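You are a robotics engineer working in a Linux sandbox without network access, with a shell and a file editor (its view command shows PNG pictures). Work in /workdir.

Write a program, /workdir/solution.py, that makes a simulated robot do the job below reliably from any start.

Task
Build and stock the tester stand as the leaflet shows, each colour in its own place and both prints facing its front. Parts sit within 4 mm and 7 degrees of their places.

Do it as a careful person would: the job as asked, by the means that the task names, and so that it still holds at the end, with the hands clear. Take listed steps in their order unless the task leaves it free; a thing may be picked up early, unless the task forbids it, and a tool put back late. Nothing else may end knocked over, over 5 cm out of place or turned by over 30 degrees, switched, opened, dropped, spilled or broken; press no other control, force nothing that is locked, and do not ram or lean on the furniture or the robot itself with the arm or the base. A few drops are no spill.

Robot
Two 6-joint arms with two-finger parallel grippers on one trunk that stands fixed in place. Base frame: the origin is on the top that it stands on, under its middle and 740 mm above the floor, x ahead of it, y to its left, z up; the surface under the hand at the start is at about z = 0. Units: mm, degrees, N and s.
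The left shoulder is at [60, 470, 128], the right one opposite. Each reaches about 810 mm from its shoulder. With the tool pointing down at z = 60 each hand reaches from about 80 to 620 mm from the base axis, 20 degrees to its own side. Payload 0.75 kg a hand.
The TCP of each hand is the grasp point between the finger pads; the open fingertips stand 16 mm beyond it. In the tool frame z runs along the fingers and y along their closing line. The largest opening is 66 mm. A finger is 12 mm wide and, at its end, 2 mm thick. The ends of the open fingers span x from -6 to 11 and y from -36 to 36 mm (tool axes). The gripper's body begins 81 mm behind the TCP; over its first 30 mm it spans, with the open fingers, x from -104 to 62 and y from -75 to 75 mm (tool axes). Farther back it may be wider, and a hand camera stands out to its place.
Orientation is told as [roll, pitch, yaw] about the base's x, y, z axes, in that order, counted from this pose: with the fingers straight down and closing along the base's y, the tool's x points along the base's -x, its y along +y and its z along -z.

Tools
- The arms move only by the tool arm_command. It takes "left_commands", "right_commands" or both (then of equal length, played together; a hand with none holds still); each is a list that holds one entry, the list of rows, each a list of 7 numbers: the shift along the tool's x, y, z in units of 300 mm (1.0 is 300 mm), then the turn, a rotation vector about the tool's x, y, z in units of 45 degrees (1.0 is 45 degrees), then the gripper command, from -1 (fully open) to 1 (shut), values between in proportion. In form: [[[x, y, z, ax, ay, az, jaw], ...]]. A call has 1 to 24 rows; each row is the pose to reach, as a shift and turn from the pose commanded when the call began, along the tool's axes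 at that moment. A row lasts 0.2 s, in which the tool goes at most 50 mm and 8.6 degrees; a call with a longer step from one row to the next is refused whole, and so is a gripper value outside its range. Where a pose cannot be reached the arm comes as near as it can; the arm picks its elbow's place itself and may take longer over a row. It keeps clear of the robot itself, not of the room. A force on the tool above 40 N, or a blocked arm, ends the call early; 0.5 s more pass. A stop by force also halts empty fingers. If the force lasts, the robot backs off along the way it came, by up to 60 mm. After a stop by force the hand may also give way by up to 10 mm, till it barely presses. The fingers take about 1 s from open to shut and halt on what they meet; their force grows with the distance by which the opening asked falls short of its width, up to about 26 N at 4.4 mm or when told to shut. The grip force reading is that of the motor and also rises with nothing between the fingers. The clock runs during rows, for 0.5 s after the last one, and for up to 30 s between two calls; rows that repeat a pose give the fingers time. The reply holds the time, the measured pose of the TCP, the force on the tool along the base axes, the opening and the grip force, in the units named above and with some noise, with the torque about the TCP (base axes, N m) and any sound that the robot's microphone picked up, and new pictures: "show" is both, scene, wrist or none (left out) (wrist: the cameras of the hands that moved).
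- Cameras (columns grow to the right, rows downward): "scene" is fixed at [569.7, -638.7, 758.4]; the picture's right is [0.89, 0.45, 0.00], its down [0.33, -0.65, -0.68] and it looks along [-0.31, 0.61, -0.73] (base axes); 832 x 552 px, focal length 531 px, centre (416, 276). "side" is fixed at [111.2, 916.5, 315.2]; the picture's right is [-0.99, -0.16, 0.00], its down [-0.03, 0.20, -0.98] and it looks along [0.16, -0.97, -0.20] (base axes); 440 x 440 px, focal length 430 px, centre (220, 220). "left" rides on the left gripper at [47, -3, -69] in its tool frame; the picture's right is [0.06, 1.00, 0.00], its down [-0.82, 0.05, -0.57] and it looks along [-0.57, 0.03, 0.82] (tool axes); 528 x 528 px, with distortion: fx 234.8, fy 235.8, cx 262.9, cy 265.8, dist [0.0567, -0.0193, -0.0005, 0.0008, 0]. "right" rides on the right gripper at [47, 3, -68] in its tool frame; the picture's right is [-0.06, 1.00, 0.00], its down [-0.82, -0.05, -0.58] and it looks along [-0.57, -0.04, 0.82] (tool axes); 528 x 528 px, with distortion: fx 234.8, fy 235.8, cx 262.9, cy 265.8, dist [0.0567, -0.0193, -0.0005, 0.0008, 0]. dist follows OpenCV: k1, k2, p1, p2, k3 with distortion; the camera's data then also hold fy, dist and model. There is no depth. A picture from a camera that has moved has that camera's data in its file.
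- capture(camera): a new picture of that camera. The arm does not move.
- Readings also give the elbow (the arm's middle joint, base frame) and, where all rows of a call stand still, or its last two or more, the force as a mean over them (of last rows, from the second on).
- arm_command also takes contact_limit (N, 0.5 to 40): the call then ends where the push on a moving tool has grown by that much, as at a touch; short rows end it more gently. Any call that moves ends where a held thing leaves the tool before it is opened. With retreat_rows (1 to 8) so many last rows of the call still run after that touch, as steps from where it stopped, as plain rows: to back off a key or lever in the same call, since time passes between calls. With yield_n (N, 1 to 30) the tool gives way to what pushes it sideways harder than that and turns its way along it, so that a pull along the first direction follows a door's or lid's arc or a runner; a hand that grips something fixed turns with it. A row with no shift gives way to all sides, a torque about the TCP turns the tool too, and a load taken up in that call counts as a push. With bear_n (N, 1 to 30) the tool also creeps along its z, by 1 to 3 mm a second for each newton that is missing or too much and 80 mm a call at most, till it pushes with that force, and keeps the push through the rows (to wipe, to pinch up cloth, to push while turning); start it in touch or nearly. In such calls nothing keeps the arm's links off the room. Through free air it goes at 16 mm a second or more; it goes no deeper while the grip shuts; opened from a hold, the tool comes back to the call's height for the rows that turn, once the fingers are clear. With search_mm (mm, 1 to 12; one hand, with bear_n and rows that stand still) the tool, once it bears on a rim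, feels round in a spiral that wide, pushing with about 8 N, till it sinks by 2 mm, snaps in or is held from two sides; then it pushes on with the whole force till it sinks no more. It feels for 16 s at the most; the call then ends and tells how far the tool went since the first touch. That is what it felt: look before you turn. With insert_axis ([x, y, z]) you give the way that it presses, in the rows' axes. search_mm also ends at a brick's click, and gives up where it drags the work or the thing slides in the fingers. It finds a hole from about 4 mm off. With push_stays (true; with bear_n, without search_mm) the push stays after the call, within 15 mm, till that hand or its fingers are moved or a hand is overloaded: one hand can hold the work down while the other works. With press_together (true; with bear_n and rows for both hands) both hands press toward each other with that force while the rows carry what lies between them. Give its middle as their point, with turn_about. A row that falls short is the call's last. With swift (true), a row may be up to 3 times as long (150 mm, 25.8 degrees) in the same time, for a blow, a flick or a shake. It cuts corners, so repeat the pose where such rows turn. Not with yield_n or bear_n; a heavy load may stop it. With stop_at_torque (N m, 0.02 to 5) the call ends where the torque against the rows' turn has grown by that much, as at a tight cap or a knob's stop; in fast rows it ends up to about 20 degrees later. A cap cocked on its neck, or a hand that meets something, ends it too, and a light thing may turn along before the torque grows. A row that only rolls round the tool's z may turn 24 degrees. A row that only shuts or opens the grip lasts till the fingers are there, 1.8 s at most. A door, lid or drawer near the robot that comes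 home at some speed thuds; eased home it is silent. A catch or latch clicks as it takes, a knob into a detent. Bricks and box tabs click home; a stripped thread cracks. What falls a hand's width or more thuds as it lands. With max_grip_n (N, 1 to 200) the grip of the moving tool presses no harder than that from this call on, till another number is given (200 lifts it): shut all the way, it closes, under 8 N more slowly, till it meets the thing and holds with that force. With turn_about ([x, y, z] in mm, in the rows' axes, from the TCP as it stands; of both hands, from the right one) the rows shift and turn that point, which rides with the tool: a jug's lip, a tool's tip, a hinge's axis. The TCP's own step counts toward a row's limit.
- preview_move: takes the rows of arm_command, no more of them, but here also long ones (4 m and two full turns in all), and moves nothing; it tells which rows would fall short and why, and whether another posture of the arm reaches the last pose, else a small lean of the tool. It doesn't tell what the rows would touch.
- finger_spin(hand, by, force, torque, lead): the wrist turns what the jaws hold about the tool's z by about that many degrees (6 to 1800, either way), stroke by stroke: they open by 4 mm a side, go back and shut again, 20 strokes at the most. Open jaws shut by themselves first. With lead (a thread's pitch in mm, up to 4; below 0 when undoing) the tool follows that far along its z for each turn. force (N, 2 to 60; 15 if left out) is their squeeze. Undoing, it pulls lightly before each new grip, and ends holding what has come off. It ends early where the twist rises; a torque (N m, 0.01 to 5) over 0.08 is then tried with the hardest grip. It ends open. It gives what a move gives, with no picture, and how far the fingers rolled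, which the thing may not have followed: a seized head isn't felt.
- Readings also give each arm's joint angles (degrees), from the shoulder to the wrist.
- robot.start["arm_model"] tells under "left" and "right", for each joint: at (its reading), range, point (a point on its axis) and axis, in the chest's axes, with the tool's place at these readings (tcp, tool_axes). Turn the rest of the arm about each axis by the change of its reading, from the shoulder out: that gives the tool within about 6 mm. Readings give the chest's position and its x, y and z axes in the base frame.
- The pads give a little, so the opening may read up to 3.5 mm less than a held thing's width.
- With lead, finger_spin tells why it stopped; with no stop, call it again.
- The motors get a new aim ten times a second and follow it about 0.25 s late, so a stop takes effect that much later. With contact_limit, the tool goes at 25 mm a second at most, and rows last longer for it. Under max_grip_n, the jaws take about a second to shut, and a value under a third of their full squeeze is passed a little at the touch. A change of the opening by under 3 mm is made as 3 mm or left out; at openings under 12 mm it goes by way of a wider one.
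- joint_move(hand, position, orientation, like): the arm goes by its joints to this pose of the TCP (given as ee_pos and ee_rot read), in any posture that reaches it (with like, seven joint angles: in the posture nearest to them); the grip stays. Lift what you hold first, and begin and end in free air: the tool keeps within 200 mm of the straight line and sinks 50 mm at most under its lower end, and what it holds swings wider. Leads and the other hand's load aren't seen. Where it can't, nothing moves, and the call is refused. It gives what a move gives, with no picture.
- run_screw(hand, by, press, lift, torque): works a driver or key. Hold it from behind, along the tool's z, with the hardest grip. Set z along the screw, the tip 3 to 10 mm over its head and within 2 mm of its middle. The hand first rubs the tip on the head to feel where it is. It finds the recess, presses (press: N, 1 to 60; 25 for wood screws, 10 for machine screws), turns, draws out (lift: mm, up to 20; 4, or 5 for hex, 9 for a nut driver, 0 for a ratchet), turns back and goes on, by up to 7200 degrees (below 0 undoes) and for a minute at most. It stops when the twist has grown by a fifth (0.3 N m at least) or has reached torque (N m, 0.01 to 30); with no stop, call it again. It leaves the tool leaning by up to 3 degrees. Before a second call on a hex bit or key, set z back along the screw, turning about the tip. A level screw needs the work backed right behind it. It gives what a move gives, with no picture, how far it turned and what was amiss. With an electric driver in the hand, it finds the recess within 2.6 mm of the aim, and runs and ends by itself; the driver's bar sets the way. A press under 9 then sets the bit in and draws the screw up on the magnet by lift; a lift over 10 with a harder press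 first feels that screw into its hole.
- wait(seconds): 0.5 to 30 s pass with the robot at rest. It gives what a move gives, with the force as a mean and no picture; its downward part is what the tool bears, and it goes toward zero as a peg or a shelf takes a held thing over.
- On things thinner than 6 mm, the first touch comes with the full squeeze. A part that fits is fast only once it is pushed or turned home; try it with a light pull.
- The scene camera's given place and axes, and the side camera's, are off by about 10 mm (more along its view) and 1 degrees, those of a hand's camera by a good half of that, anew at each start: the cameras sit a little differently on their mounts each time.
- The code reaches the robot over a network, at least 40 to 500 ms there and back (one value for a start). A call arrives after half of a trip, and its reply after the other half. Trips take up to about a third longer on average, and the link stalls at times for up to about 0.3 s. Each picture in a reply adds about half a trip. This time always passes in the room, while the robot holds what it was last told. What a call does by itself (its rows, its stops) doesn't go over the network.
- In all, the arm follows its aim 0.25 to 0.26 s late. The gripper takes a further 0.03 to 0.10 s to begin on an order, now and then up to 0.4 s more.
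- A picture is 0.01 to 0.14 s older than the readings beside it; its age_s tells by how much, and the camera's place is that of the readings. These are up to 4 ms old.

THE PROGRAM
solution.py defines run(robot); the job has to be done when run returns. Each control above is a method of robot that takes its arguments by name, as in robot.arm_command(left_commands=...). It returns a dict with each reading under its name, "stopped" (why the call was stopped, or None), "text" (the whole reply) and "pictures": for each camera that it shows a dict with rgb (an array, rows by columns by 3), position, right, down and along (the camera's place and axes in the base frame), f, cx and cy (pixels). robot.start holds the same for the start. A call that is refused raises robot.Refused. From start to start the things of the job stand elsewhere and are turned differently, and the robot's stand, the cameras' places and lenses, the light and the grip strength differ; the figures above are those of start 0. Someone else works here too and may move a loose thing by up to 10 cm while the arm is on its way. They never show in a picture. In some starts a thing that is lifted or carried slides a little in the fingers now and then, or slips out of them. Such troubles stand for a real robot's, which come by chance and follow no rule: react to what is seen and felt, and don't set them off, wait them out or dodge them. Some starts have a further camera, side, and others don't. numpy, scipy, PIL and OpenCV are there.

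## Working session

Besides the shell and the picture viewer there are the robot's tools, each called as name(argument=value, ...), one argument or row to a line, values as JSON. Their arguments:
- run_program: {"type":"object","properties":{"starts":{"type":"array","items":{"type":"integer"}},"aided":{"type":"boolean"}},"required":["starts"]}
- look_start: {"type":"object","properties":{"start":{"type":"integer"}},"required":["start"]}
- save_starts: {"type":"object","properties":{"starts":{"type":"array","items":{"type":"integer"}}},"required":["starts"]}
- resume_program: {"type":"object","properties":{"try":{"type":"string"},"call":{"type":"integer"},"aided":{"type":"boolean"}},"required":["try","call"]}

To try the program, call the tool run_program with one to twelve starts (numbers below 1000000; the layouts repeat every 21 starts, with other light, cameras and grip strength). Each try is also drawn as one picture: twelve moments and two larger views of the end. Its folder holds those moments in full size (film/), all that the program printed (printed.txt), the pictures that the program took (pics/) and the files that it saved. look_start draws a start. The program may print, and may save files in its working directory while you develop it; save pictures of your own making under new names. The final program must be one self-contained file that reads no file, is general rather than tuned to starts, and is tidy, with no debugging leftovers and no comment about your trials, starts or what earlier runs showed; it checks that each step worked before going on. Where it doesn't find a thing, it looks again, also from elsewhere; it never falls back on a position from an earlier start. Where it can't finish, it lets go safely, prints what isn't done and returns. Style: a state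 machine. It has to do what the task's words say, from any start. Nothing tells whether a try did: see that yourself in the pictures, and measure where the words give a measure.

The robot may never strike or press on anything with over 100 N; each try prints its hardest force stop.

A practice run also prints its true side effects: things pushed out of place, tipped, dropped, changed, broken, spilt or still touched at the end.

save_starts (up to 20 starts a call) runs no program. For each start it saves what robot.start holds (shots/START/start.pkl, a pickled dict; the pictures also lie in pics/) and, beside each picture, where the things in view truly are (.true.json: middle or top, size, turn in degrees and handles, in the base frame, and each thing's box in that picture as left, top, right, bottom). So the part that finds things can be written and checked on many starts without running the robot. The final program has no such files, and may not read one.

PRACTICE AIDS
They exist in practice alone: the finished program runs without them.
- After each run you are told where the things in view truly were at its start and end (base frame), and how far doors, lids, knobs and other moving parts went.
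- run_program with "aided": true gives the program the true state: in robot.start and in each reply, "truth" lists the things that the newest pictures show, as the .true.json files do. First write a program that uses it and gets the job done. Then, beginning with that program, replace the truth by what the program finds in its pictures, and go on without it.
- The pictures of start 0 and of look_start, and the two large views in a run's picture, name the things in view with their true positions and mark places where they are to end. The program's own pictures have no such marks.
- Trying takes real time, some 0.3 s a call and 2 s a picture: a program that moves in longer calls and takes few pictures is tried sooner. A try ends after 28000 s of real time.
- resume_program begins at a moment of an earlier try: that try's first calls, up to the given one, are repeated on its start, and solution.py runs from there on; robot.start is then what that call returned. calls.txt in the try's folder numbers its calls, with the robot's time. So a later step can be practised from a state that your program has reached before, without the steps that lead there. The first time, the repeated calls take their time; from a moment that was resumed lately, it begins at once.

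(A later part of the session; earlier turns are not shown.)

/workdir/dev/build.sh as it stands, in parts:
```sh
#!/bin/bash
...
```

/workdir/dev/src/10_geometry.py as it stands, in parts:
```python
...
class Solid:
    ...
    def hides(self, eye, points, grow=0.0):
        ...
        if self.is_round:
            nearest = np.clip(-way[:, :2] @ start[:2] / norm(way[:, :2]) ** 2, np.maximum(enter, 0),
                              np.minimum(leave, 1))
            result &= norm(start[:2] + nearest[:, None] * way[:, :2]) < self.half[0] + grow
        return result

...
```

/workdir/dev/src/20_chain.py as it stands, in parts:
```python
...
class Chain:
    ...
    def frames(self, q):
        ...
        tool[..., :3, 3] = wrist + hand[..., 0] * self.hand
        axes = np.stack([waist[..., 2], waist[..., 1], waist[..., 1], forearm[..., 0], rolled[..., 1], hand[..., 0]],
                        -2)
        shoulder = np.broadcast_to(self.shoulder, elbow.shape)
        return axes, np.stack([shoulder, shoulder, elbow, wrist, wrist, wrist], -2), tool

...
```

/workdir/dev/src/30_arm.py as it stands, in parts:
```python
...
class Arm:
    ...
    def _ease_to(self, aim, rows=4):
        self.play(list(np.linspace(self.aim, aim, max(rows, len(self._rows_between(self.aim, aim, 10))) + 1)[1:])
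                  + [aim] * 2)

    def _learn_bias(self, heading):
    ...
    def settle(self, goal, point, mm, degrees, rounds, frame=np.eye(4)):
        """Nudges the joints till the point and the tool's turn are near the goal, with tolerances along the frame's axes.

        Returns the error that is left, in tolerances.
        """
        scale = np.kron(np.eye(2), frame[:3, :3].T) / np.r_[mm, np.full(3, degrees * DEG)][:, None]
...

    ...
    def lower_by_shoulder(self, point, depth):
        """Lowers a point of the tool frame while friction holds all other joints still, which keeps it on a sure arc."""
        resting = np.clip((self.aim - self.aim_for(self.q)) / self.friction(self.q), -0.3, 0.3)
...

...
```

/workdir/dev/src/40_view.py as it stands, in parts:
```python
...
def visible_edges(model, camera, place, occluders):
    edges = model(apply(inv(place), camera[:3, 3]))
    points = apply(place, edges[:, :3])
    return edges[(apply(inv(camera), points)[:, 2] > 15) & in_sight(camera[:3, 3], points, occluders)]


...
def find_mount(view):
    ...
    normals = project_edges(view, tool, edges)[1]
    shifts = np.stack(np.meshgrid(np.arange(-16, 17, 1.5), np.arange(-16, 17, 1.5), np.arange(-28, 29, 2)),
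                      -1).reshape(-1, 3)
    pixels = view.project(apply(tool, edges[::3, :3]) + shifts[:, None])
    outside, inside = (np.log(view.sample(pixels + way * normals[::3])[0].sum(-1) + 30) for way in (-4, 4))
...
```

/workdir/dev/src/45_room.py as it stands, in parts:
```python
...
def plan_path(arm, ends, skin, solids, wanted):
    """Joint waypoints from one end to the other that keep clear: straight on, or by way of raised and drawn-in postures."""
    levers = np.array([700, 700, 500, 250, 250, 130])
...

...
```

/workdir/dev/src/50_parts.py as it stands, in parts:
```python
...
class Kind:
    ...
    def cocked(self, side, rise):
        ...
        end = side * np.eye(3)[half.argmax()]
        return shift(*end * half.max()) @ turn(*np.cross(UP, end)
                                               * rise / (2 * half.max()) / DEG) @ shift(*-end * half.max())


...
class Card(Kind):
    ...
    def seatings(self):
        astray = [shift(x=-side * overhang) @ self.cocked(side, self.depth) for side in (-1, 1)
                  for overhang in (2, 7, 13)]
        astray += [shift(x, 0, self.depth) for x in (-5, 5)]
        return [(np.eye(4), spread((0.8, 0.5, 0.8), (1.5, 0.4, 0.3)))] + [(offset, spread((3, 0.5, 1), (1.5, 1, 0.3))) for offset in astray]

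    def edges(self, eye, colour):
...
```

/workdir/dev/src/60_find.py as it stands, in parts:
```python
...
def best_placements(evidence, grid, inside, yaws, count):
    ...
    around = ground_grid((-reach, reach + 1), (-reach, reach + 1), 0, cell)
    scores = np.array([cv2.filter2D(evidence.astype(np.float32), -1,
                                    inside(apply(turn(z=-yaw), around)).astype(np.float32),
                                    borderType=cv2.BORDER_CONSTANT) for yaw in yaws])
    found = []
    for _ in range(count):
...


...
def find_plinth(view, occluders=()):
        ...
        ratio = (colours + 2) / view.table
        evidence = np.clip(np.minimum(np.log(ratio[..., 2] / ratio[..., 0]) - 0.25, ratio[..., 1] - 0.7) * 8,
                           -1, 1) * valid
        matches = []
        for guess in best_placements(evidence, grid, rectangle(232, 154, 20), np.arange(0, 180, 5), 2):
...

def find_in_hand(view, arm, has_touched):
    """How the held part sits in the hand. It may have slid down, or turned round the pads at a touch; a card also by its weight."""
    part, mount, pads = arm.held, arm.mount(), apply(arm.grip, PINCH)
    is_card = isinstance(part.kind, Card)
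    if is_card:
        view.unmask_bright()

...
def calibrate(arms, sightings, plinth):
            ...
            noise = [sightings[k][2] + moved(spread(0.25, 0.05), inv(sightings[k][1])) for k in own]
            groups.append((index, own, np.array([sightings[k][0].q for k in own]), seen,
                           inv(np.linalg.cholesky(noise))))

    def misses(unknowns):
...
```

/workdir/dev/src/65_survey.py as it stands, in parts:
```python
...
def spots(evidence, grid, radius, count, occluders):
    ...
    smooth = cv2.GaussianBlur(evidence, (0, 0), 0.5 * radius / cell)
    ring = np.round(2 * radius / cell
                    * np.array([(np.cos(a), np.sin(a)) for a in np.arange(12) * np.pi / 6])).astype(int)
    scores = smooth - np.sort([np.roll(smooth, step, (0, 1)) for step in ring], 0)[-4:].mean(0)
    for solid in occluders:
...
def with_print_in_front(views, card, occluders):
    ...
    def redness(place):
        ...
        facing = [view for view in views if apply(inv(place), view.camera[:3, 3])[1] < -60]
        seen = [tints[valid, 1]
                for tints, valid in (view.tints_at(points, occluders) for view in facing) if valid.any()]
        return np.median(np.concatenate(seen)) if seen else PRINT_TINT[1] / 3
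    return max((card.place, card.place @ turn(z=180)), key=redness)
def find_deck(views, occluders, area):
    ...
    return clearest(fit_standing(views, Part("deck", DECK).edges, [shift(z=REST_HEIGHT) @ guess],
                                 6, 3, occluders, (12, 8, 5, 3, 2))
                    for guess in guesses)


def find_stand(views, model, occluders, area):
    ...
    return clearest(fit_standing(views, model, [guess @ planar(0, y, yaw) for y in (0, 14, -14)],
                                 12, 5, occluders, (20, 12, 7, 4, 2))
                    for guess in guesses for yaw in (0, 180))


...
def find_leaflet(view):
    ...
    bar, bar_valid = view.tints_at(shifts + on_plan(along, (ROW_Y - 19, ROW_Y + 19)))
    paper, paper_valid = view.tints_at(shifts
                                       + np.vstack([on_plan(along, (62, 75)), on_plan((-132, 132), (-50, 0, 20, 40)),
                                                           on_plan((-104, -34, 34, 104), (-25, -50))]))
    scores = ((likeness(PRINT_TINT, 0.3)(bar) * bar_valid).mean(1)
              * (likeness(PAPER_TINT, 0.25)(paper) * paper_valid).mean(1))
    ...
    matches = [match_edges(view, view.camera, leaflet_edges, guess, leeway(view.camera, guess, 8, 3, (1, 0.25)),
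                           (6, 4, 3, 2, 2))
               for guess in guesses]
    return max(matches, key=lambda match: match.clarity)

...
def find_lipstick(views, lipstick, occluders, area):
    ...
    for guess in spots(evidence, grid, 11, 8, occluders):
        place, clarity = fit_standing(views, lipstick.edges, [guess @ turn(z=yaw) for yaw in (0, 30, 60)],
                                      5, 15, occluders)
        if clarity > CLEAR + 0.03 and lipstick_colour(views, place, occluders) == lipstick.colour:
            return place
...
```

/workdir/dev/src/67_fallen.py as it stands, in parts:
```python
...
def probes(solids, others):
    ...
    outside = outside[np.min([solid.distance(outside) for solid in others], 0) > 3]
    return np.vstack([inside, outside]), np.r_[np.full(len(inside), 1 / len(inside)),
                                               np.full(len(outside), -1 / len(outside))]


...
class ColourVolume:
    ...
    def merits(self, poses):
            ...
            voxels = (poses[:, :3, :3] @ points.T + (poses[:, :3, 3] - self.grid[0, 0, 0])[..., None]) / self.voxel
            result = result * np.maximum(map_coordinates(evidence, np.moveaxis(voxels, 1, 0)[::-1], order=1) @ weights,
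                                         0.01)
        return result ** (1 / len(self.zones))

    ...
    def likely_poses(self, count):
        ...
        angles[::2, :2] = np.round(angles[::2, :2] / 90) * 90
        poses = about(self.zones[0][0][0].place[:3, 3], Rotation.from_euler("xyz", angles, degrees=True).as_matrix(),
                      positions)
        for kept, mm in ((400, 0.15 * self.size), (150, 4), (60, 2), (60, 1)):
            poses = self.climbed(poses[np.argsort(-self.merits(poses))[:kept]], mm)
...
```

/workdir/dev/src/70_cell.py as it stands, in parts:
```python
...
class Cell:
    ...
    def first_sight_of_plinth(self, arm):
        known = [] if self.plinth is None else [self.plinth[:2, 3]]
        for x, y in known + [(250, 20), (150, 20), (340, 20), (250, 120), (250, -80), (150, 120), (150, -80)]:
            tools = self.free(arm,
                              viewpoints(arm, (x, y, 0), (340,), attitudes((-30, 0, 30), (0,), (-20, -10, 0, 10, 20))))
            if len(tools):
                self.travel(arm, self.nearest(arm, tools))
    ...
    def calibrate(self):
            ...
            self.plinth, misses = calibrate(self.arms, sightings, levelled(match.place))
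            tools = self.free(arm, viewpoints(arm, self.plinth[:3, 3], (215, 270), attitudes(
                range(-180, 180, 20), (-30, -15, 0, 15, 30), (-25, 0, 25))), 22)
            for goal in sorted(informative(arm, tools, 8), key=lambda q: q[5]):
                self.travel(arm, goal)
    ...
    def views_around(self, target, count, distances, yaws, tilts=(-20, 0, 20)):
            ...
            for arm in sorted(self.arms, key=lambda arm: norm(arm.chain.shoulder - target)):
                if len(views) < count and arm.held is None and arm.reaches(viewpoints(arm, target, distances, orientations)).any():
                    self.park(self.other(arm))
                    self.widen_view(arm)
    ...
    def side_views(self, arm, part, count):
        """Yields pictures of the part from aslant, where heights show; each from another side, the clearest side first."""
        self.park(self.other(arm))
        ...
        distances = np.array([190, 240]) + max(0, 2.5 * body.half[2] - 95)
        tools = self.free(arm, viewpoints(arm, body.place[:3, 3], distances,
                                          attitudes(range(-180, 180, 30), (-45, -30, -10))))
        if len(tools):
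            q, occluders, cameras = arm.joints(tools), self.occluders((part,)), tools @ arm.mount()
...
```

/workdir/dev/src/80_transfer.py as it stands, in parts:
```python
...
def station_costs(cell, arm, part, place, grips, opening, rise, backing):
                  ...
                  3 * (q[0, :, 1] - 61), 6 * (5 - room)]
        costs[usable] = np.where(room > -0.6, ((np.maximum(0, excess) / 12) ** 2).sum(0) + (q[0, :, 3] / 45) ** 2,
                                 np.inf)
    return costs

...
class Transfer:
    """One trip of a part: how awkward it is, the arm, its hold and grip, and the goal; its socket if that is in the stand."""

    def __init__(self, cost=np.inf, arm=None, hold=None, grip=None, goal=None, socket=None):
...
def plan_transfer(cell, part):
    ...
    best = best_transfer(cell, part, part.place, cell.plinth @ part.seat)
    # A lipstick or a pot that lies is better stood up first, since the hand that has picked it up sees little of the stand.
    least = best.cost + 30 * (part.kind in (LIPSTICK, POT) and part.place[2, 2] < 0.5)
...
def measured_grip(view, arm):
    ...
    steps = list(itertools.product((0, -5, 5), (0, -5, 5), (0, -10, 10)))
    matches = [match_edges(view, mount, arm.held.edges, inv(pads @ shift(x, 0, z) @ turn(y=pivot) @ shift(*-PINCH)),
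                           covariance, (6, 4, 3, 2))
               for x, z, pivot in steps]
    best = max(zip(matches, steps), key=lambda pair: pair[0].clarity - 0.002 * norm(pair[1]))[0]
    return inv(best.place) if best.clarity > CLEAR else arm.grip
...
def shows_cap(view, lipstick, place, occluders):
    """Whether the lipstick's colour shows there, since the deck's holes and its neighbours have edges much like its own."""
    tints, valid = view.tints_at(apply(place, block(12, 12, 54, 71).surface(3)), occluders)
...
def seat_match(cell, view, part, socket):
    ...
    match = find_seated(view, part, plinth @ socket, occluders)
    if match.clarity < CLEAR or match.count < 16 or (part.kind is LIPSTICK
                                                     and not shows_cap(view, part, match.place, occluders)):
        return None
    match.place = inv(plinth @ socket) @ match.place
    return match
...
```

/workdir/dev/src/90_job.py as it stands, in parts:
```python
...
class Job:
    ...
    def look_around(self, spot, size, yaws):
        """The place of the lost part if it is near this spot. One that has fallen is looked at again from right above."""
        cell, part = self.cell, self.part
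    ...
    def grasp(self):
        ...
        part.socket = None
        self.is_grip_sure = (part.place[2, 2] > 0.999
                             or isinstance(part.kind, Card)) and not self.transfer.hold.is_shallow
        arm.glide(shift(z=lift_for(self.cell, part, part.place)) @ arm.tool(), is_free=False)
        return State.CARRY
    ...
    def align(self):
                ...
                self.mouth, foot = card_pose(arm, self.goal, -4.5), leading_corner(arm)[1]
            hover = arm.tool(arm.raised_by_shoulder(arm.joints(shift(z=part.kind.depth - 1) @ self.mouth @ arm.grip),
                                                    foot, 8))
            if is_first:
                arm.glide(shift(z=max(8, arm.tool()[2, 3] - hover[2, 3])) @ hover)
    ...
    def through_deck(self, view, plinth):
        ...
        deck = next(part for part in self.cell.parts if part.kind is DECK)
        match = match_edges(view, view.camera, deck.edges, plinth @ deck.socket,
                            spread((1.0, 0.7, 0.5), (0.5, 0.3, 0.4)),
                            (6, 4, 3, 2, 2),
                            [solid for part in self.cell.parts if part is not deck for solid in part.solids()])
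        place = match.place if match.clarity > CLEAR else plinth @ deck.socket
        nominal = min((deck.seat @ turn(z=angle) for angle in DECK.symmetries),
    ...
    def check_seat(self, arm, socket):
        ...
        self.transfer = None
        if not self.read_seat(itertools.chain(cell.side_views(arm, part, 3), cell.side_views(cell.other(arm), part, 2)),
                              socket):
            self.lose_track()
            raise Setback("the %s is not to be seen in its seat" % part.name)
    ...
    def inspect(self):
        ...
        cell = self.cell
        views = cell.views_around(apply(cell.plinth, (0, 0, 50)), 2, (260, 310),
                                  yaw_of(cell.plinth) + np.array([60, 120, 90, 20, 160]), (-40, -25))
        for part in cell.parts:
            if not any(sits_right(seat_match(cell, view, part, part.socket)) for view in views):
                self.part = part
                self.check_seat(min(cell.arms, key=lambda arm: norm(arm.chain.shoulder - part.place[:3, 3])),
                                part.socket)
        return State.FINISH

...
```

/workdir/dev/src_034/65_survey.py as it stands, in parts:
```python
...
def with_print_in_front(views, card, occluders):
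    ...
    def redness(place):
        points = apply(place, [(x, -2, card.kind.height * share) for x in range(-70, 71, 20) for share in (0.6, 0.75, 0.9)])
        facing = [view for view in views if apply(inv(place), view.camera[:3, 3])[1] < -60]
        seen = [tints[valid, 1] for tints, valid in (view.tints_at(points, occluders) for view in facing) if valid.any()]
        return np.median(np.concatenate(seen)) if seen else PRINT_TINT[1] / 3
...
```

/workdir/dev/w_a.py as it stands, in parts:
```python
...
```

```bash
cd /workdir && cat dev/ed.py dev/t_replay.py && cat > /tmp/tidy.py <<'E'
exec(open('dev/ed.py').read())
sub('10_geometry','''            nearest = np.clip(-way[:, :2] @ start[:2] / norm(way[:, :2]) ** 2, np.maximum(enter, 0),
                              np.minimum(leave, 1))
''','''            nearest = -way[:, :2] @ start[:2] / norm(way[:, :2]) ** 2
            nearest = np.clip(nearest, np.maximum(enter, 0), np.minimum(leave, 1))
''')
sub('20_chain','''        axes = np.stack([waist[..., 2], waist[..., 1], waist[..., 1], forearm[..., 0], rolled[..., 1], hand[..., 0]],
                        -2)
''','''        axes = [waist[..., 2], waist[..., 1], waist[..., 1], forearm[..., 0], rolled[..., 1], hand[..., 0]]
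''')
sub('20_chain','return axes, np.stack([shoulder,','return np.stack(axes, -2), np.stack([shoulder,')
sub('30_arm','''        self.play(list(np.linspace(self.aim, aim, max(rows, len(self._rows_between(self.aim, aim, 10))) + 1)[1:])
                  + [aim] * 2)
''','''        rows = max(rows, len(self._rows_between(self.aim, aim, 10)))
        self.play(list(np.linspace(self.aim, aim, rows + 1)[1:]) + [aim] * 2)
''')
sub('30_arm','''        """Nudges the joints till the point and the tool's turn are near the goal, with tolerances along the frame's axes.

        Returns the error that is left, in tolerances.
''','''        """Nudges the joints till the point and the tool's turn are near the goal.

        The tolerances in mm are along the frame's axes. Returns the error that is left, in tolerances.
''')
sub('30_arm','Lowers a point of the tool frame while friction holds all other joints still, which keeps it on a sure arc.','Lowers a point of the tool frame on a sure arc, while friction holds all other joints still.')
sub('40_view','''    shifts = np.stack(np.meshgrid(np.arange(-16, 17, 1.5), np.arange(-16, 17, 1.5), np.arange(-28, 29, 2)),
                      -1).reshape(-1, 3)
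''','''    across = np.arange(-16, 17, 1.5)
    shifts = np.stack(np.meshgrid(across, across, np.arange(-28, 29, 2)), -1).reshape(-1, 3)
''')
sub('45_room','Joint waypoints from one end to the other that keep clear: straight on, or by way of raised and drawn-in postures.','Joint waypoints between the ends that keep clear: straight on, or by way of raised and drawn-in postures.')
sub('50_parts','''        return shift(*end * half.max()) @ turn(*np.cross(UP, end)
                                               * rise / (2 * half.max()) / DEG) @ shift(*-end * half.max())
''','''        tilt = np.cross(UP, end) * rise / (2 * half.max()) / DEG
        return shift(*end * half.max()) @ turn(*tilt) @ shift(*-end * half.max())
''')
sub('50_parts','''        astray = [shift(x=-side * overhang) @ self.cocked(side, self.depth) for side in (-1, 1)
                  for overhang in (2, 7, 13)]
''','''        astray = [shift(x=-side * overhang) @ self.cocked(side, self.depth)
                  for side in (-1, 1) for overhang in (2, 7, 13)]
''')
sub('50_parts','''        return [(np.eye(4), spread((0.8, 0.5, 0.8), (1.5, 0.4, 0.3)))] + [(offset, spread((3, 0.5, 1), (1.5, 1, 0.3))) for offset in astray]
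''','''        home = (np.eye(4), spread((0.8, 0.5, 0.8), (1.5, 0.4, 0.3)))
        return [home] + [(offset, spread((3, 0.5, 1), (1.5, 1, 0.3))) for offset in astray]
''')
sub('60_find','''    scores = np.array([cv2.filter2D(evidence.astype(np.float32), -1,
                                    inside(apply(turn(z=-yaw), around)).astype(np.float32),
                                    borderType=cv2.BORDER_CONSTANT) for yaw in yaws])
''','''    shapes = (inside(apply(turn(z=-yaw), around)).astype(np.float32) for yaw in yaws)
    scores = np.array([cv2.filter2D(evidence.astype(np.float32), -1, shape, borderType=cv2.BORDER_CONSTANT)
                       for shape in shapes])
''')
sub('60_find','''        evidence = np.clip(np.minimum(np.log(ratio[..., 2] / ratio[..., 0]) - 0.25, ratio[..., 1] - 0.7) * 8,
                           -1, 1) * valid
''','''        whiteness = np.minimum(np.log(ratio[..., 2] / ratio[..., 0]) - 0.25, ratio[..., 1] - 0.7)
        evidence = np.clip(whiteness * 8, -1, 1) * valid
''')
sub('60_find','''    """How the held part sits in the hand. It may have slid down, or turned round the pads at a touch; a card also by its weight."""
''','''    """How the held part sits in the hand.

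    It may have slid down, or turned round the pads at a touch; a card also by its own weight.
    """
''')
sub('60_find','''            groups.append((index, own, np.array([sightings[k][0].q for k in own]), seen,
                           inv(np.linalg.cholesky(noise))))
''','''            readings = np.array([sightings[k][0].q for k in own])
            groups.append((index, own, readings, seen, inv(np.linalg.cholesky(noise))))
''')
sub('65_survey','''    ring = np.round(2 * radius / cell
                    * np.array([(np.cos(a), np.sin(a)) for a in np.arange(12) * np.pi / 6])).astype(int)
''','''    circle = np.array([(np.cos(angle), np.sin(angle)) for angle in np.arange(12) * np.pi / 6])
    ring = np.round(2 * radius / cell * circle).astype(int)
''')
sub('65_survey','''        points = apply(place,
                       [(x, -2, card.kind.height * share) for x in range(-70, 71, 20) for share in (0.6, 0.75, 0.9)])
''','''        points = apply(place, [(x, -2, card.kind.height * share)
                               for x in range(-70, 71, 20) for share in (0.6, 0.75, 0.9)])
''')
sub('65_survey','''        seen = [tints[valid, 1]
                for tints, valid in (view.tints_at(points, occluders) for view in facing) if valid.any()]
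''','''        samples = (view.tints_at(points, occluders) for view in facing)
        seen = [tints[valid, 1] for tints, valid in samples if valid.any()]
''')
sub('65_survey','''                                 6, 3, occluders, (12, 8, 5, 3, 2))
                    for guess in guesses)
''','''                                 6, 3, occluders, (12, 8, 5, 3, 2)) for guess in guesses)
''')
sub('65_survey','''                                 12, 5, occluders, (20, 12, 7, 4, 2))
                    for guess in guesses for yaw in (0, 180))
''','''                                 12, 5, occluders, (20, 12, 7, 4, 2)) for guess in guesses for yaw in (0, 180))
''')
sub('65_survey','''    paper, paper_valid = view.tints_at(shifts
                                       + np.vstack([on_plan(along, (62, 75)), on_plan((-132, 132), (-50, 0, 20, 40)),
                                                           on_plan((-104, -34, 34, 104), (-25, -50))]))
''','''    margins = np.vstack([on_plan(along, (62, 75)), on_plan((-132, 132), (-50, 0, 20, 40)),
                         on_plan((-104, -34, 34, 104), (-25, -50))])
    paper, paper_valid = view.tints_at(shifts + margins)
''')
sub('65_survey','''                           (6, 4, 3, 2, 2))
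               for guess in guesses]
''','''                           (6, 4, 3, 2, 2)) for guess in guesses]
''')
sub('65_survey','''        place, clarity = fit_standing(views, lipstick.edges, [guess @ turn(z=yaw) for yaw in (0, 30, 60)],
                                      5, 15, occluders)
''','''        guesses = [guess @ turn(z=yaw) for yaw in (0, 30, 60)]
        place, clarity = fit_standing(views, lipstick.edges, guesses, 5, 15, occluders)
''')
sub('67_fallen','''    return np.vstack([inside, outside]), np.r_[np.full(len(inside), 1 / len(inside)),
                                               np.full(len(outside), -1 / len(outside))]
''','''    weights = np.r_[np.full(len(inside), 1 / len(inside)), np.full(len(outside), -1 / len(outside))]
    return np.vstack([inside, outside]), weights
''')
sub('67_fallen','''            result = result * np.maximum(map_coordinates(evidence, np.moveaxis(voxels, 1, 0)[::-1], order=1) @ weights,
                                         0.01)
''','''            filling = map_coordinates(evidence, np.moveaxis(voxels, 1, 0)[::-1], order=1) @ weights
            result = result * np.maximum(filling, 0.01)
''')
sub('67_fallen','''        poses = about(self.zones[0][0][0].place[:3, 3], Rotation.from_euler("xyz", angles, degrees=True).as_matrix(),
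                      positions)
''','''        rotations = Rotation.from_euler("xyz", angles, degrees=True).as_matrix()
        poses = about(self.zones[0][0][0].place[:3, 3], rotations, positions)
''')
sub('70_cell','''            tools = self.free(arm,
                              viewpoints(arm, (x, y, 0), (340,), attitudes((-30, 0, 30), (0,), (-20, -10, 0, 10, 20))))
''','''            tools = self.free(arm, viewpoints(arm, (x, y, 0), (340,), orientations))
''')
sub('70_cell','''        known = [] if self.plinth is None else [self.plinth[:2, 3]]
''','''        known = [] if self.plinth is None else [self.plinth[:2, 3]]
        orientations = attitudes((-30, 0, 30), (0,), (-20, -10, 0, 10, 20))
''')
sub('70_cell','''            tools = self.free(arm, viewpoints(arm, self.plinth[:3, 3], (215, 270), attitudes(
                range(-180, 180, 20), (-30, -15, 0, 15, 30), (-25, 0, 25))), 22)
''','''            orientations = attitudes(range(-180, 180, 20), (-30, -15, 0, 15, 30), (-25, 0, 25))
            tools = self.free(arm, viewpoints(arm, self.plinth[:3, 3], (215, 270), orientations), 22)
''')
sub('70_cell','''                if len(views) < count and arm.held is None and arm.reaches(viewpoints(arm, target, distances, orientations)).any():
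''','''                is_wanted = len(views) < count and arm.held is None
                if is_wanted and arm.reaches(viewpoints(arm, target, distances, orientations)).any():
''')
sub('70_cell','Yields pictures of the part from aslant, where heights show; each from another side, the clearest side first.','Yields pictures of the part from aslant, where heights show; each from another side, the clearest first.')
sub('70_cell','''        tools = self.free(arm, viewpoints(arm, body.place[:3, 3], distances,
                                          attitudes(range(-180, 180, 30), (-45, -30, -10))))
''','''        orientations = attitudes(range(-180, 180, 30), (-45, -30, -10))
        tools = self.free(arm, viewpoints(arm, body.place[:3, 3], distances, orientations))
''')
sub('80_transfer','''        costs[usable] = np.where(room > -0.6, ((np.maximum(0, excess) / 12) ** 2).sum(0) + (q[0, :, 3] / 45) ** 2,
                                 np.inf)
''','''        strain = ((np.maximum(0, excess) / 12) ** 2).sum(0) + (q[0, :, 3] / 45) ** 2
        costs[usable] = np.where(room > -0.6, strain, np.inf)
''')
sub('80_transfer','''    """One trip of a part: how awkward it is, the arm, its hold and grip, and the goal; its socket if that is in the stand."""
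''','''    """One trip of a part: how awkward it is, the arm, its hold and grip, and the goal.

    A goal in the stand also has a socket, which is the same pose in the plinth's frame.
    """
''')
sub('80_transfer','# A lipstick or a pot that lies is better stood up first, since the hand that has picked it up sees little of the stand.','# A lipstick or a pot that lies is better stood up first: the hand that has picked it up sees little of the stand.')
sub('80_transfer','''    matches = [match_edges(view, mount, arm.held.edges, inv(pads @ shift(x, 0, z) @ turn(y=pivot) @ shift(*-PINCH)),
                           covariance, (6, 4, 3, 2))
               for x, z, pivot in steps]
''','''    grips = [pads @ shift(x, 0, z) @ turn(y=pivot) @ shift(*-PINCH) for x, z, pivot in steps]
    matches = [match_edges(view, mount, arm.held.edges, inv(grip), covariance, (6, 4, 3, 2)) for grip in grips]
''')
sub('80_transfer','''Whether the lipstick's colour shows there, since the deck's holes and its neighbours have edges much like its own.''','''Whether the lipstick's colour shows there; the deck's holes and its neighbours have edges much like its own.''')
sub('80_transfer','''    if match.clarity < CLEAR or match.count < 16 or (part.kind is LIPSTICK
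                                                     and not shows_cap(view, part, match.place, occluders)):
        return None
''','''    if match.clarity < CLEAR or match.count < 16:
        return None
    if part.kind is LIPSTICK and not shows_cap(view, part, match.place, occluders):
        return None
''')
sub('90_job','''The place of the lost part if it is near this spot. One that has fallen is looked at again from right above.''','''The place of the lost part if it is near this spot. One that has fallen is looked at again from above.''')
sub('90_job','''        self.is_grip_sure = (part.place[2, 2] > 0.999
                             or isinstance(part.kind, Card)) and not self.transfer.hold.is_shallow
''','''        stands_true = part.place[2, 2] > 0.999 or isinstance(part.kind, Card)
        self.is_grip_sure = stands_true and not self.transfer.hold.is_shallow
''')
sub('90_job','''            hover = arm.tool(arm.raised_by_shoulder(arm.joints(shift(z=part.kind.depth - 1) @ self.mouth @ arm.grip),
                                                    foot, 8))
''','''            entering = arm.joints(shift(z=part.kind.depth - 1) @ self.mouth @ arm.grip)
            hover = arm.tool(arm.raised_by_shoulder(entering, foot, 8))
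''')
sub('90_job','''        match = match_edges(view, view.camera, deck.edges, plinth @ deck.socket,
                            spread((1.0, 0.7, 0.5), (0.5, 0.3, 0.4)),
                            (6, 4, 3, 2, 2),
                            [solid for part in self.cell.parts if part is not deck for solid in part.solids()])
''','''        others = [solid for part in self.cell.parts if part is not deck for solid in part.solids()]
        play = spread((1.0, 0.7, 0.5), (0.5, 0.3, 0.4))
        match = match_edges(view, view.camera, deck.edges, plinth @ deck.socket, play, (6, 4, 3, 2, 2), others)
''')
sub('90_job','''        if not self.read_seat(itertools.chain(cell.side_views(arm, part, 3), cell.side_views(cell.other(arm), part, 2)),
                              socket):
''','''        views = itertools.chain(cell.side_views(arm, part, 3), cell.side_views(cell.other(arm), part, 2))
        if not self.read_seat(views, socket):
''')
sub('90_job','''        views = cell.views_around(apply(cell.plinth, (0, 0, 50)), 2, (260, 310),
                                  yaw_of(cell.plinth) + np.array([60, 120, 90, 20, 160]), (-40, -25))
''','''        yaws = yaw_of(cell.plinth) + np.array([60, 120, 90, 20, 160])
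        views = cell.views_around(apply(cell.plinth, (0, 0, 50)), 2, (260, 310), yaws, (-40, -25))
''')
sub('90_job','''                self.check_seat(min(cell.arms, key=lambda arm: norm(arm.chain.shoulder - part.place[:3, 3])),
                                part.socket)
''','''                nearest = min(cell.arms, key=lambda arm: norm(arm.chain.shoulder - part.place[:3, 3]))
                self.check_seat(nearest, part.socket)
''')
E
python /tmp/tidy.py; for f in dev/src/*.py; do awk -v f=$(basename $f .py) 'length>120 {print substr(f,1,2)":"NR": "$0}' $f; done; grep -n "#" dev/src/*.py | cut -c9-190
```

```text
def _p(f): return f if '/' in f else '/workdir/dev/src/'+f+('' if f.endswith('.py') else '.py')
def sub(f,a,b):
    f=_p(f)
    s=open(f).read(); assert a in s,(f,a); open(f,'w').write(s.replace(a,b,1))
def cut(f,a,b,new):
    f=_p(f)
    s=open(f).read(); i=s.index(a); j=s.index(b,i) if b else len(s); open(f,'w').write(s[:i]+new+s[j:])
exec(open('/workdir/dev/off.py').read())
def DBG(*a): pass
r=Replay(sys.argv[1]);j=Job(r)
try: j.run()
except EndOfLog as e: print('end',e,r.i,len(r.log),r.log[min(r.i,len(r.log)-1)]['tag'])
c=j.cell
for p in c.parts[-2:]:
    t=plan_transfer(c,p);print(p.name,t.cost,t.arm.name,apply(t.grip,PINCH),apply(t.grip,CAMERA))
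10_geometry.py:20:# ---------------------------------------------------------------- geometry
20_chain.py:2:# ---------------------------------------------------------------- kinematics
30_arm.py:2:# ---------------------------------------------------------------- one arm
30_arm.py:8:    # By how much an aim has to lead each joint: against its load, and against its friction, which grows with the load.
30_arm.py:12:    # The calibration: joint offsets, joint sag under load, the camera's mount and the arm's stand.
40_view.py:2:# ---------------------------------------------------------------- pictures
40_view.py:4:# One finger in the tool frame, its y counted from the pad: the corners of its blade and of its root.
40_view.py:87:# ---------------------------------------------------------------- edge models
40_view.py:88:# An edge sample is a row: point, tangent, the way into the surface, colour contrast, weight.
45_room.py:3:# ---------------------------------------------------------------- keeping clear
50_parts.py:3:# ---------------------------------------------------------------- the kit
50_parts.py:4:# Plinth frame: origin under its middle, x along the lipstick row, -y toward its front.
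50_parts.py:5:# Every part has its origin in the middle of its underside and the plinth's axes when it is in its place.
50_parts.py:21:# Rack frame: origin under its middle, x from the side panels toward the header card.
50_parts.py:28:# Leaflet frame: origin at the middle of its foot, x away from the reader.
50_parts.py:103:    # How deep the part sinks into its place.
50_parts.py:105:    # How far above its place it may seem to stop, by the arm's readings, and still be let go.
50_parts.py:107:    # How near to the middle of its opening it is brought, along its x, y and z.
50_parts.py:109:    # By how much it may have pivoted between the pads when it has met something.
50_parts.py:111:    # Where it is held for a look at its opening, if it hides that from the camera when it is right above it.
50_parts.py:236:        # Seen from its side, the jar shows as well as the lid.
50_parts.py:260:            # Where the foot of a tall card is shows only to a camera beyond one of its ends.
50_parts.py:284:            # Its back may lie in shadow.
50_parts.py:289:            # Seen edge-on, only its ends tell where the card is within its own plane.
60_find.py:2:# ---------------------------------------------------------------- finding things
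65_survey.py:3:# ---------------------------------------------------------------- finding the kit in several views
67_fallen.py:3:# ---------------------------------------------------------------- finding a part that lies anyhow
70_cell.py:3:# ---------------------------------------------------------------- the two arms in their room
70_cell.py:7:# Until the parts and the leaflet have been found, the arms keep clear of all the room where they might be.
80_transfer.py:3:# ---------------------------------------------------------------- choosing a grip
80_transfer.py:118:    # A lipstick or a pot that lies is better stood up first: the hand that has picked it up sees little of the stand.
80_transfer.py:129:# ---------------------------------------------------------------- putting a part in
90_job.py:3:# ---------------------------------------------------------------- the job
90_job.py:31:# Where a part is aimed, from the middle of its opening, in each further attempt to put it in.
90_job.py:67:    # ------------------------------------------------------------ getting to know the scene
90_job.py:128:        # The beige lipstick looks much like the table, so it is looked for when the others no longer mislead.
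90_job.py:153:    # ------------------------------------------------------------ taking a part
90_job.py:229:        # A part that lies may mirror the lamps, and then shows other contrasts than it does upright.
90_job.py:250:        # The pads centre the part between them, but do not shift it along their faces.
90_job.py:260:    # ------------------------------------------------------------ putting it in
90_job.py:392:    # ------------------------------------------------------------ setbacks and the end
90_job.py:406:            # It has dropped out a moment before the arm could stop, so a little way back toward where it came from.
```

```bash
cd /workdir && cat dev/off.py && python - <<'E'
s=open('dev/src/10_geometry.py').read()
if not s.startswith('"""'):
    s='''"""Builds and stocks the tester stand as its leaflet shows.

The arms first learn their true poses from views of the plinth. Then the hand cameras read the leaflet and find the
parts, by fitting edge models to their pictures. Each part is taken, aimed, put in and checked in the leaflet's order.
`Job`, at the end of this file, is the state machine. Lengths are in mm; a pose is a 4 x 4 matrix.
"""

'''+s
    open('dev/src/10_geometry.py','w').write(s)
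E
head -12 dev/src/10_geometry.py
```

```text
import sys,pickle,glob,json,time,types
sys.path.insert(0,'/workdir/dev')
exec(''.join(open(f).read() for f in sorted(glob.glob('/workdir/dev/src/*.py'))))
from mont import mont
np.set_printoptions(suppress=True,linewidth=220,precision=2)
def load(d):
    log=pickle.load(open(d+'/log.pkl','rb'))
    fs={c:sorted(glob.glob(d+f"/pics/*_{c}.png"),key=lambda f:int(f.split("/")[-1].split("_")[0])) for c in('left','right','scene','side')}
    n={c:0 for c in fs}
    for o in log:
        for c,p in o.get('pictures',{}).items():
            p['file']=fs[c][n[c]];n[c]+=1
    return log
def mkarms(start): 
    r=types.SimpleNamespace(start=start);return [Arm(r,'left'),Arm(r,'right')]
def mkview(o,arm):
    p=dict(o['pictures'][arm.name])
    if 'rgb' not in p: p['rgb']=cv2.imread(p['file'])[:,:,::-1]
    arm.read(o);v=View(p,arm);v.file=p.get('file','');v.rgb=p['rgb'];return v
def draw(v,items=(),scale=1,gain=1.0,mask=False):
    im=cv2.convertScaleAbs(np.ascontiguousarray(v.rgb[:,:,::-1]),alpha=gain)
    if mask: im[cv2.morphologyEx(v.usable,cv2.MORPH_GRADIENT,np.ones((2,2),'u1'))>0]=(255,255,0)
    im=cv2.resize(im,None,fx=scale,fy=scale,interpolation=cv2.INTER_CUBIC)
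    for model,place,*rest in items:
        cam=rest[0] if rest else v.camera
        e=model(apply(inv(place),cam[:3,3]))
        for u in v.project(apply(inv(cam)@place,e[:,:3])):
            u=((u+.5)*scale-.5).round().astype(int)
            if 0<=u[0]<im.shape[1] and 0<=u[1]<im.shape[0]: im[u[1]:u[1]+1+(scale>1),u[0]:u[0]+1+(scale>1)]=(0,255,0)
    cv2.putText(im,getattr(v,'file','')[-13:-4],(3,14),0,0.5,(0,255,255),1)
    return im
def tw(T): return untwist(T)/np.repeat([1,DEG],3)
def mounted(start):
    arms=mkarms(start)
    for a in arms: a.rough_mount=find_mount(mkview(start,a))
    return arms
def truth(o,name): return [t for t in o['truth'] if t['name']==name]
class EndOfLog(Exception): pass
class Replay:
    Refused=RuntimeError
    def __init__(s,d,quiet=False): s.log=load(d);s.i=0;s.start=s._get(0);s.quiet=quiet
    def _get(s,i):
        o=dict(s.log[i]);o['pictures']={c:dict(p,rgb=cv2.imread(p['file'])[:,:,::-1]) for c,p in o['pictures'].items()};return o
    def __getattr__(s,name):
        def call(**kw):
            s.i+=1
            if s.i>=len(s.log): raise EndOfLog()
            if s.log[s.i]['call']!=name or s.log[s.i]['args'].get('show')!=kw.get('show'): raise EndOfLog('diverged at %d'%s.i)
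            return s._get(s.i)
        return call
def calibrated(d):
    log=load(d);notes=pickle.load(open(d+'/notes.pkl','rb'));arms=mkarms(log[0]);n=[n for n in notes if n['kind']=='cal'][-1]
    for a,c,m in zip(arms,n['cals'],n['mounts']): a.calibration=np.r_[c,np.zeros(21-len(c))];a.rough_mount=m
    return log,arms,n['plinth'],notes
def tagged(log,arms,*tags): return [mkview(o,a) for o in log if o['tag'] in tags for a in arms if a.name in o['pictures']]
def rectify(v,plane,xr,yr,s=5,cam=None,tick=10,gamma=1):
    cam=v.camera if cam is None else cam
    x,y=np.meshgrid(np.arange(xr[0],xr[1],1/s),np.arange(yr[1],yr[0],-1/s))
    u=v.project(apply(inv(cam)@plane,np.stack([x,y,0*x],-1))).astype('f4')
    im=cv2.remap(np.ascontiguousarray(v.rgb[:,:,::-1]),u,None,cv2.INTER_CUBIC);im=(255*(im/255.)**gamma).astype('u1')
    for a in range(-300,300,tick):
        if xr[0]<a<xr[1]:
            c=int(round((a-xr[0])*s));im[::6,c]=(0,255,0);cv2.putText(im,str(a),(c+1,10),0,.35,(0,255,255))
        if yr[0]<a<yr[1]:
            r=int(round((yr[1]-a)*s));im[r,::6]=(0,255,0);cv2.putText(im,str(a),(1,r-1),0,.35,(0,255,255))
    return im
XZ=turn(x=90);YZ=turn(z=90)@turn(x=90)

def kind_of(name):
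    return PANEL if 'panel' in name else DECK if 'deck' in name else LIPSTICK if 'lipstick' in name else POT if 'pot' in name else HEADER if 'header' in name else STRIP
def part_of(name,place=None): return Part(name,kind_of(name),place,name.split()[0])
def noted(d,*kinds):
    log,arms,pl,notes=calibrated(d);T=[n['T'] for n in notes if n['kind']=='T']
    for n in notes:
        if n['kind'] in kinds:
            a=arms[n['arm']=='right'];n['T']=T and T[0];n['run']=d
            yield n,(lambda a=a,n=n:mkview(log[n['at']],a)),a
def tplace(t): return planar(t['centre'][0],t['centre'][1],t['yaw'],t['foot_top_z'][0])
exec(open('/workdir/dev/truthy.py').read())
def surveyed(d,tags=('survey','leaflet','cal')):
    log,arms,pl,notes=calibrated(d)
    things=[t for o in log if o['tag'] in ('survey','leaflet','cal','start',None) for t in o.get('truth',[])]
    T=pl@inv(tplace([t for t in things if t['name']=='tester plinth'][0]))
    c=types.SimpleNamespace(plinth=pl);from_truth(c,things,T)
    c.T=T;c.leaflet=[t for t in things if t['name']=='leaflet'][:1];c.arms=arms
    return tagged(log,arms,*tags),c
def cell_of(d,index=0):
    log,arms,pl,notes=calibrated(d);c=Cell(types.SimpleNamespace(start=log[0]));c.arms=arms;c.plinth=pl
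    m=[n for n in notes if n['kind']=='map'][index];c.parts=kit(list(LIPSTICK_TINTS),list(POT_TINTS))
    for p in c.parts: p.place=m['places'][p.name]
    first=[n for n in notes if n['kind']=='map'][0]['places']
    del c.fixtures['unseen parts']
    v=[mkview(o,a) for o in log if o['tag']=='read_leaflet' for a in arms if a.name in o['pictures']][-1]
    c.fixtures['leaflet']=[s.at(levelled(find_leaflet(v).place)) for s in LEAFLET_SOLIDS]
    c.fixtures['rest']=[s.at(first['lipstick deck']) for s in REST_SOLIDS]
    c.fixtures['rack']=[RACK_BLOCK.at(first['first side panel']@inv(RACK_PLACES['first side panel']))]
    for a in arms: a.read(log[m['at']])
    return c,log,notes
def aims_of(log,a):
    """commanded joint aims after each call"""
    T=None;out={}
    for i,o in enumerate(log):
        k=o['args']
        if o['call']=='joint_move' and k['hand']==a.name:
            T=pose(Rotation.from_euler('xyz',k['orientation'],degrees=True).as_matrix()@TOOL_DOWN,k['position'])
        elif a.name+'_commands' in k:
            T=T@twist(np.array(k[a.name+'_commands'][0][-1][:6])*np.repeat([300,45*DEG],3))
            if o['stopped']: a.read(o);T=a.chain.forward(a.q)
        else: continue
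        out[i]=a.chain.inverse(T)
    return out
"""Builds and stocks the tester stand as its leaflet shows.

The arms first learn their true poses from views of the plinth. Then the hand cameras read the leaflet and find the
parts, by fitting edge models to their pictures. Each part is taken, aimed, put in and checked in the leaflet's order.
`Job`, at the end of this file, is the state machine. Lengths are in mm; a pose is a 4 x 4 matrix.
"""

import enum
import functools
import itertools

import cv2
```

```bash
cd /workdir && cat > dev/t_same.py <<'E'
exec(open('/workdir/dev/off.py').read())
class Same(Replay):
    worst=0
    def __getattr__(s,name):
        f=Replay.__getattr__(s,name)
        def call(**kw):
            o=f(**kw)
            for k,v in kw.items():
                if k.endswith('commands'):
                    a,b=np.array(v),np.array(o['args'][k])
                    if a.shape!=b.shape: raise EndOfLog('shape at %d'%s.i)
                    Same.worst=max(Same.worst,abs(a-b).max())
            return o
        return call
r=Same(sys.argv[1])
try: run(r)
except EndOfLog as e: print('end',e)
print(sys.argv[1],r.i,len(r.log)-1,'worst',Same.worst)
E
export OMP_NUM_THREADS=1 OPENBLAS_NUM_THREADS=1; (python dev/t_same.py runs/034_start146 & python dev/t_same.py runs/034_start139; wait) 2>&1 | tail
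```

```text
survey: not found yet: purple lipstick
The tester stand is built and stocked.
runs/034_start139 494 494 worst 0
approach: the green balm pot is not where it was
insert: the header card has not found its slot
The tester stand is built and stocked.
runs/034_start146 530 530 worst 0
```

```bash
cd /workdir && python - <<'E'
import glob,pickle
for d in sorted(glob.glob('runs/0[23]*_start*')):
    try: L=pickle.load(open(d+'/log.pkl','rb'))
    except Exception: continue
    t=sorted({o['tag'] for o in L if o.get('tag') and o['tag'].startswith('find_stand')})
    if t: print(d,t)
E
dev/build.sh dev/spy.py dev/drop.py dev/w_a.py
```

```text
runs/024_start111 ['find_stand front strip']
2789 solution.py
```

run_program(
  starts=[137,141,144,147],
)

```text
start 137: the program ran to its end; ended at 2380 s after 829 calls; force stops 0; side effects: none; picture: runs/035_start137/film.png
truly, at the start (base frame, mm): tester plinth middle [271.0, 98.0, 11.0], turned -4.0 degrees; side panel middle [166.0, 340.0, 38.0], turned -90.0 degrees; side panel middle [166.0, 260.0, 38.0], turned -90.0 degrees; header card middle [331.0, 300.0, 72.0], turned -90.0 degrees; front strip middle [256.0, 300.0, 22.0], turned -90.0 degrees; lipstick deck middle [357.0, -201.0, 17.0], turned -88.0 degrees; beige lipstick middle [63.0, -103.0, 37.0], turned 139.0 degrees; pink lipstick middle [201.0, -348.0, 37.0], turned 129.0 degrees; orange lipstick middle [309.0, -42.0, 37.0], turned 156.0 degrees; red lipstick middle [224.0, -15.0, 37.0], turned 20.0 degrees; purple lipstick middle [251.0, -344.0, 37.0], turned -175.0 degrees; brown lipstick middle [163.0, -236.0, 37.0], turned -75.0 degrees; green balm pot middle [176.0, -182.0, 14.0], turned -96.0 degrees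; yellow balm pot middle [-21.0, -240.0, 14.0], turned 53.0 degrees; blue balm pot middle [148.0, -301.0, 14.0], turned -80.0 degrees; leaflet middle [531.0, 56.0, 133.0], turned -92.0 degrees
truly, at the end (base frame, mm): tester plinth middle [272.0, 98.0, 11.0], turned -4.0 degrees; side panel middle [169.0, 123.0, 40.0], turned -4.0 degrees; side panel middle [377.0, 108.0, 40.0], turned -4.0 degrees; header card middle [331.0, 300.0, 72.0], turned -90.0 degrees; front strip middle [256.0, 300.0, 22.0], turned -90.0 degrees; lipstick deck middle [273.0, 115.0, 65.0], turned 176.0 degrees; beige lipstick middle [195.0, 121.0, 54.0], turned 86.0 degrees; pink lipstick middle [226.0, 120.0, 54.0], turned 176.0 degrees; orange lipstick middle [257.0, 116.0, 54.0], turned 86.0 degrees; red lipstick middle [289.0, 114.0, 54.0], turned 176.0 degrees; purple lipstick middle [319.0, 112.0, 54.0], turned -94.0 degrees; brown lipstick middle [350.0, 110.0, 54.0], turned -2.0 degrees; green balm pot middle [201.0, 64.0, 30.0], turned 149.0 degrees; yellow balm pot middle [269.0, 61.0, 30.0], turned 51.0 degrees; blue balm pot middle [337.0, 56.0, 30.0], turned -36.0 degrees; round overcap middle [268.0, 582.0, 15.0], turned -90.0 degrees
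calls 830 pictures 214 cpu 332 t 2380.1

start 141: the program ran to its end; ended at 3234 s after 1133 calls; force stops 0; side effects: none; picture: runs/035_start141/film.png
truly, at the start (base frame, mm): tester plinth middle [182.0, -24.0, 11.0], turned -70.0 degrees; side panel middle [216.0, 290.0, 38.0], turned -90.0 degrees; side panel middle [216.0, 210.0, 38.0], turned -90.0 degrees; header card middle [381.0, 250.0, 72.0], turned -90.0 degrees; front strip middle [306.0, 250.0, 22.0], turned -90.0 degrees; lipstick deck middle [382.0, -248.0, 17.0], turned -85.0 degrees; beige lipstick middle [97.0, -238.0, 37.0], turned -55.0 degrees; pink lipstick middle [524.0, -337.0, 37.0], turned 80.0 degrees; orange lipstick middle [403.0, -74.0, 37.0], turned 117.0 degrees; red lipstick middle [388.0, 39.0, 37.0], turned 129.0 degrees; purple lipstick middle [244.0, -228.0, 37.0], turned -89.0 degrees; brown lipstick middle [311.0, -235.0, 37.0], turned 5.0 degrees; green balm pot middle [343.0, -55.0, 14.0], turned 65.0 degrees; yellow balm pot middle [312.0, -413.0, 14.0], turned 66.0 degrees; blue balm pot middle [162.0, -238.0, 14.0], turned 56.0 degrees; wooden rest middle [382.0, -248.0, 7.0], turned -85.0 degrees
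truly, at the end (base frame, mm): tester plinth middle [182.0, -24.0, 11.0], turned -70.0 degrees; side panel middle [163.0, 80.0, 40.0], turned -70.0 degrees; side panel middle [235.0, -115.0, 40.0], turned 110.0 degrees; header card middle [381.0, 250.0, 72.0], turned -90.0 degrees; front strip middle [306.0, 250.0, 22.0], turned -90.0 degrees; lipstick deck middle [199.0, -17.0, 65.0], turned -69.0 degrees; beige lipstick middle [171.0, 55.0, 54.0], turned 111.0 degrees; pink lipstick middle [182.0, 26.0, 54.0], turned 110.0 degrees; orange lipstick middle [193.0, -2.0, 54.0], turned 110.0 degrees; red lipstick middle [204.0, -31.0, 54.0], turned -70.0 degrees; purple lipstick middle [215.0, -60.0, 54.0], turned -160.0 degrees; brown lipstick middle [226.0, -90.0, 54.0], turned -70.0 degrees; green balm pot middle [123.0, 26.0, 30.0], turned -9.0 degrees; yellow balm pot middle [146.0, -36.0, 30.0], turned 171.0 degrees; blue balm pot middle [170.0, -100.0, 30.0], turned 93.0 degrees; round overcap middle [262.0, 531.0, 15.0], turned -90.0 degrees
calls 1134 pictures 365 cpu 415 t 3233.7

start 144: the program ran to its end; ended at 1893 s after 714 calls; force stops 0; side effects: none; picture: runs/035_start144/film.png
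truly, at the start (base frame, mm): tester plinth middle [311.0, 40.0, 11.0], turned -90.0 degrees; side panel middle [266.0, 340.0, 38.0], turned -90.0 degrees; side panel middle [266.0, 260.0, 38.0], turned -90.0 degrees; header card middle [431.0, 300.0, 72.0], turned -90.0 degrees; front strip middle [356.0, 300.0, 22.0], turned -90.0 degrees; lipstick deck middle [443.0, -190.0, 17.0], turned -94.0 degrees; beige lipstick middle [202.0, -73.0, 37.0], turned 81.0 degrees; pink lipstick middle [244.0, -309.0, 37.0], turned -147.0 degrees; orange lipstick middle [199.0, 16.0, 37.0], turned -112.0 degrees; red lipstick middle [404.0, -369.0, 37.0], turned 66.0 degrees; purple lipstick middle [467.0, -13.0, 37.0], turned 46.0 degrees; brown lipstick middle [465.0, 146.0, 37.0], turned -47.0 degrees; green balm pot middle [537.0, -259.0, 14.0], turned 48.0 degrees; yellow balm pot middle [183.0, -302.0, 14.0], turned -16.0 degrees; blue balm pot middle [141.0, -103.0, 14.0], turned 44.0 degrees; wooden rest middle [443.0, -190.0, 7.0], turned -94.0 degrees
truly, at the end (base frame, mm): tester plinth middle [311.0, 40.0, 11.0], turned -90.0 degrees; side panel middle [329.0, 144.0, 40.0], turned -90.0 degrees; side panel middle [330.0, -64.0, 40.0], turned 90.0 degrees; header card middle [431.0, 300.0, 72.0], turned -90.0 degrees; front strip middle [356.0, 300.0, 22.0], turned -90.0 degrees; lipstick deck middle [330.0, 40.0, 65.0], turned 90.0 degrees; beige lipstick middle [329.0, 118.0, 54.0], turned 90.0 degrees; pink lipstick middle [329.0, 87.0, 54.0], turned -90.0 degrees; orange lipstick middle [329.0, 55.0, 54.0], turned 90.0 degrees; red lipstick middle [329.0, 24.0, 54.0], turned -90.0 degrees; purple lipstick middle [330.0, -6.0, 54.0], turned 90.0 degrees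; brown lipstick middle [330.0, -37.0, 54.0], turned -90.0 degrees; green balm pot middle [273.0, 107.0, 30.0], turned -120.0 degrees; yellow balm pot middle [274.0, 40.0, 30.0], turned 18.0 degrees; blue balm pot middle [274.0, -29.0, 30.0], turned 14.0 degrees; round overcap middle [256.0, 577.0, 15.0], turned -90.0 degrees
calls 715 pictures 173 cpu 326 t 1892.4

start 147: the program ran to its end; ended at 2290 s after 859 calls; force stops 0; side effects: none; picture: runs/035_start147/film.png
truly, at the start (base frame, mm): tester plinth middle [319.0, 80.0, 11.0], turned 166.0 degrees; side panel middle [266.0, 340.0, 38.0], turned -90.0 degrees; side panel middle [266.0, 260.0, 38.0], turned -90.0 degrees; header card middle [431.0, 300.0, 72.0], turned -90.0 degrees; front strip middle [356.0, 300.0, 22.0], turned -90.0 degrees; lipstick deck middle [430.0, -257.0, 17.0], turned -105.0 degrees; beige lipstick middle [410.0, -76.0, 37.0], turned 106.0 degrees; pink lipstick middle [154.0, -94.0, 37.0], turned -122.0 degrees; orange lipstick middle [129.0, -136.0, 37.0], turned -53.0 degrees; red lipstick middle [88.0, -274.0, 37.0], turned -135.0 degrees; purple lipstick middle [69.0, -180.0, 37.0], turned -110.0 degrees; brown lipstick middle [221.0, -180.0, 37.0], turned 126.0 degrees; green balm pot middle [584.0, -211.0, 14.0], turned -85.0 degrees; yellow balm pot middle [258.0, -325.0, 14.0], turned 178.0 degrees; blue balm pot middle [314.0, -121.0, 14.0], turned -85.0 degrees; wooden rest middle [430.0, -257.0, 7.0], turned -105.0 degrees
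truly, at the end (base frame, mm): tester plinth middle [320.0, 79.0, 11.0], turned 167.0 degrees; side panel middle [214.0, 85.0, 40.0], turned -13.0 degrees; side panel middle [417.0, 38.0, 40.0], turned 167.0 degrees; header card middle [431.0, 300.0, 72.0], turned -90.0 degrees; front strip middle [356.0, 300.0, 22.0], turned -90.0 degrees; lipstick deck middle [316.0, 61.0, 65.0], turned -13.0 degrees; beige lipstick middle [391.0, 44.0, 54.0], turned 167.0 degrees; pink lipstick middle [361.0, 51.0, 54.0], turned 167.0 degrees; orange lipstick middle [331.0, 58.0, 54.0], turned 167.0 degrees; red lipstick middle [301.0, 65.0, 54.0], turned -13.0 degrees; purple lipstick middle [271.0, 71.0, 54.0], turned -13.0 degrees; brown lipstick middle [239.0, 79.0, 54.0], turned -13.0 degrees; green balm pot middle [395.0, 99.0, 30.0], turned -155.0 degrees; yellow balm pot middle [315.0, -192.0, 14.0], turned 152.0 degrees; blue balm pot middle [314.0, -121.0, 14.0], turned -85.0 degrees; round overcap middle [256.0, 577.0, 15.0], turned -90.0 degrees
calls 860 pictures 220 cpu 276 t 2290.0
```

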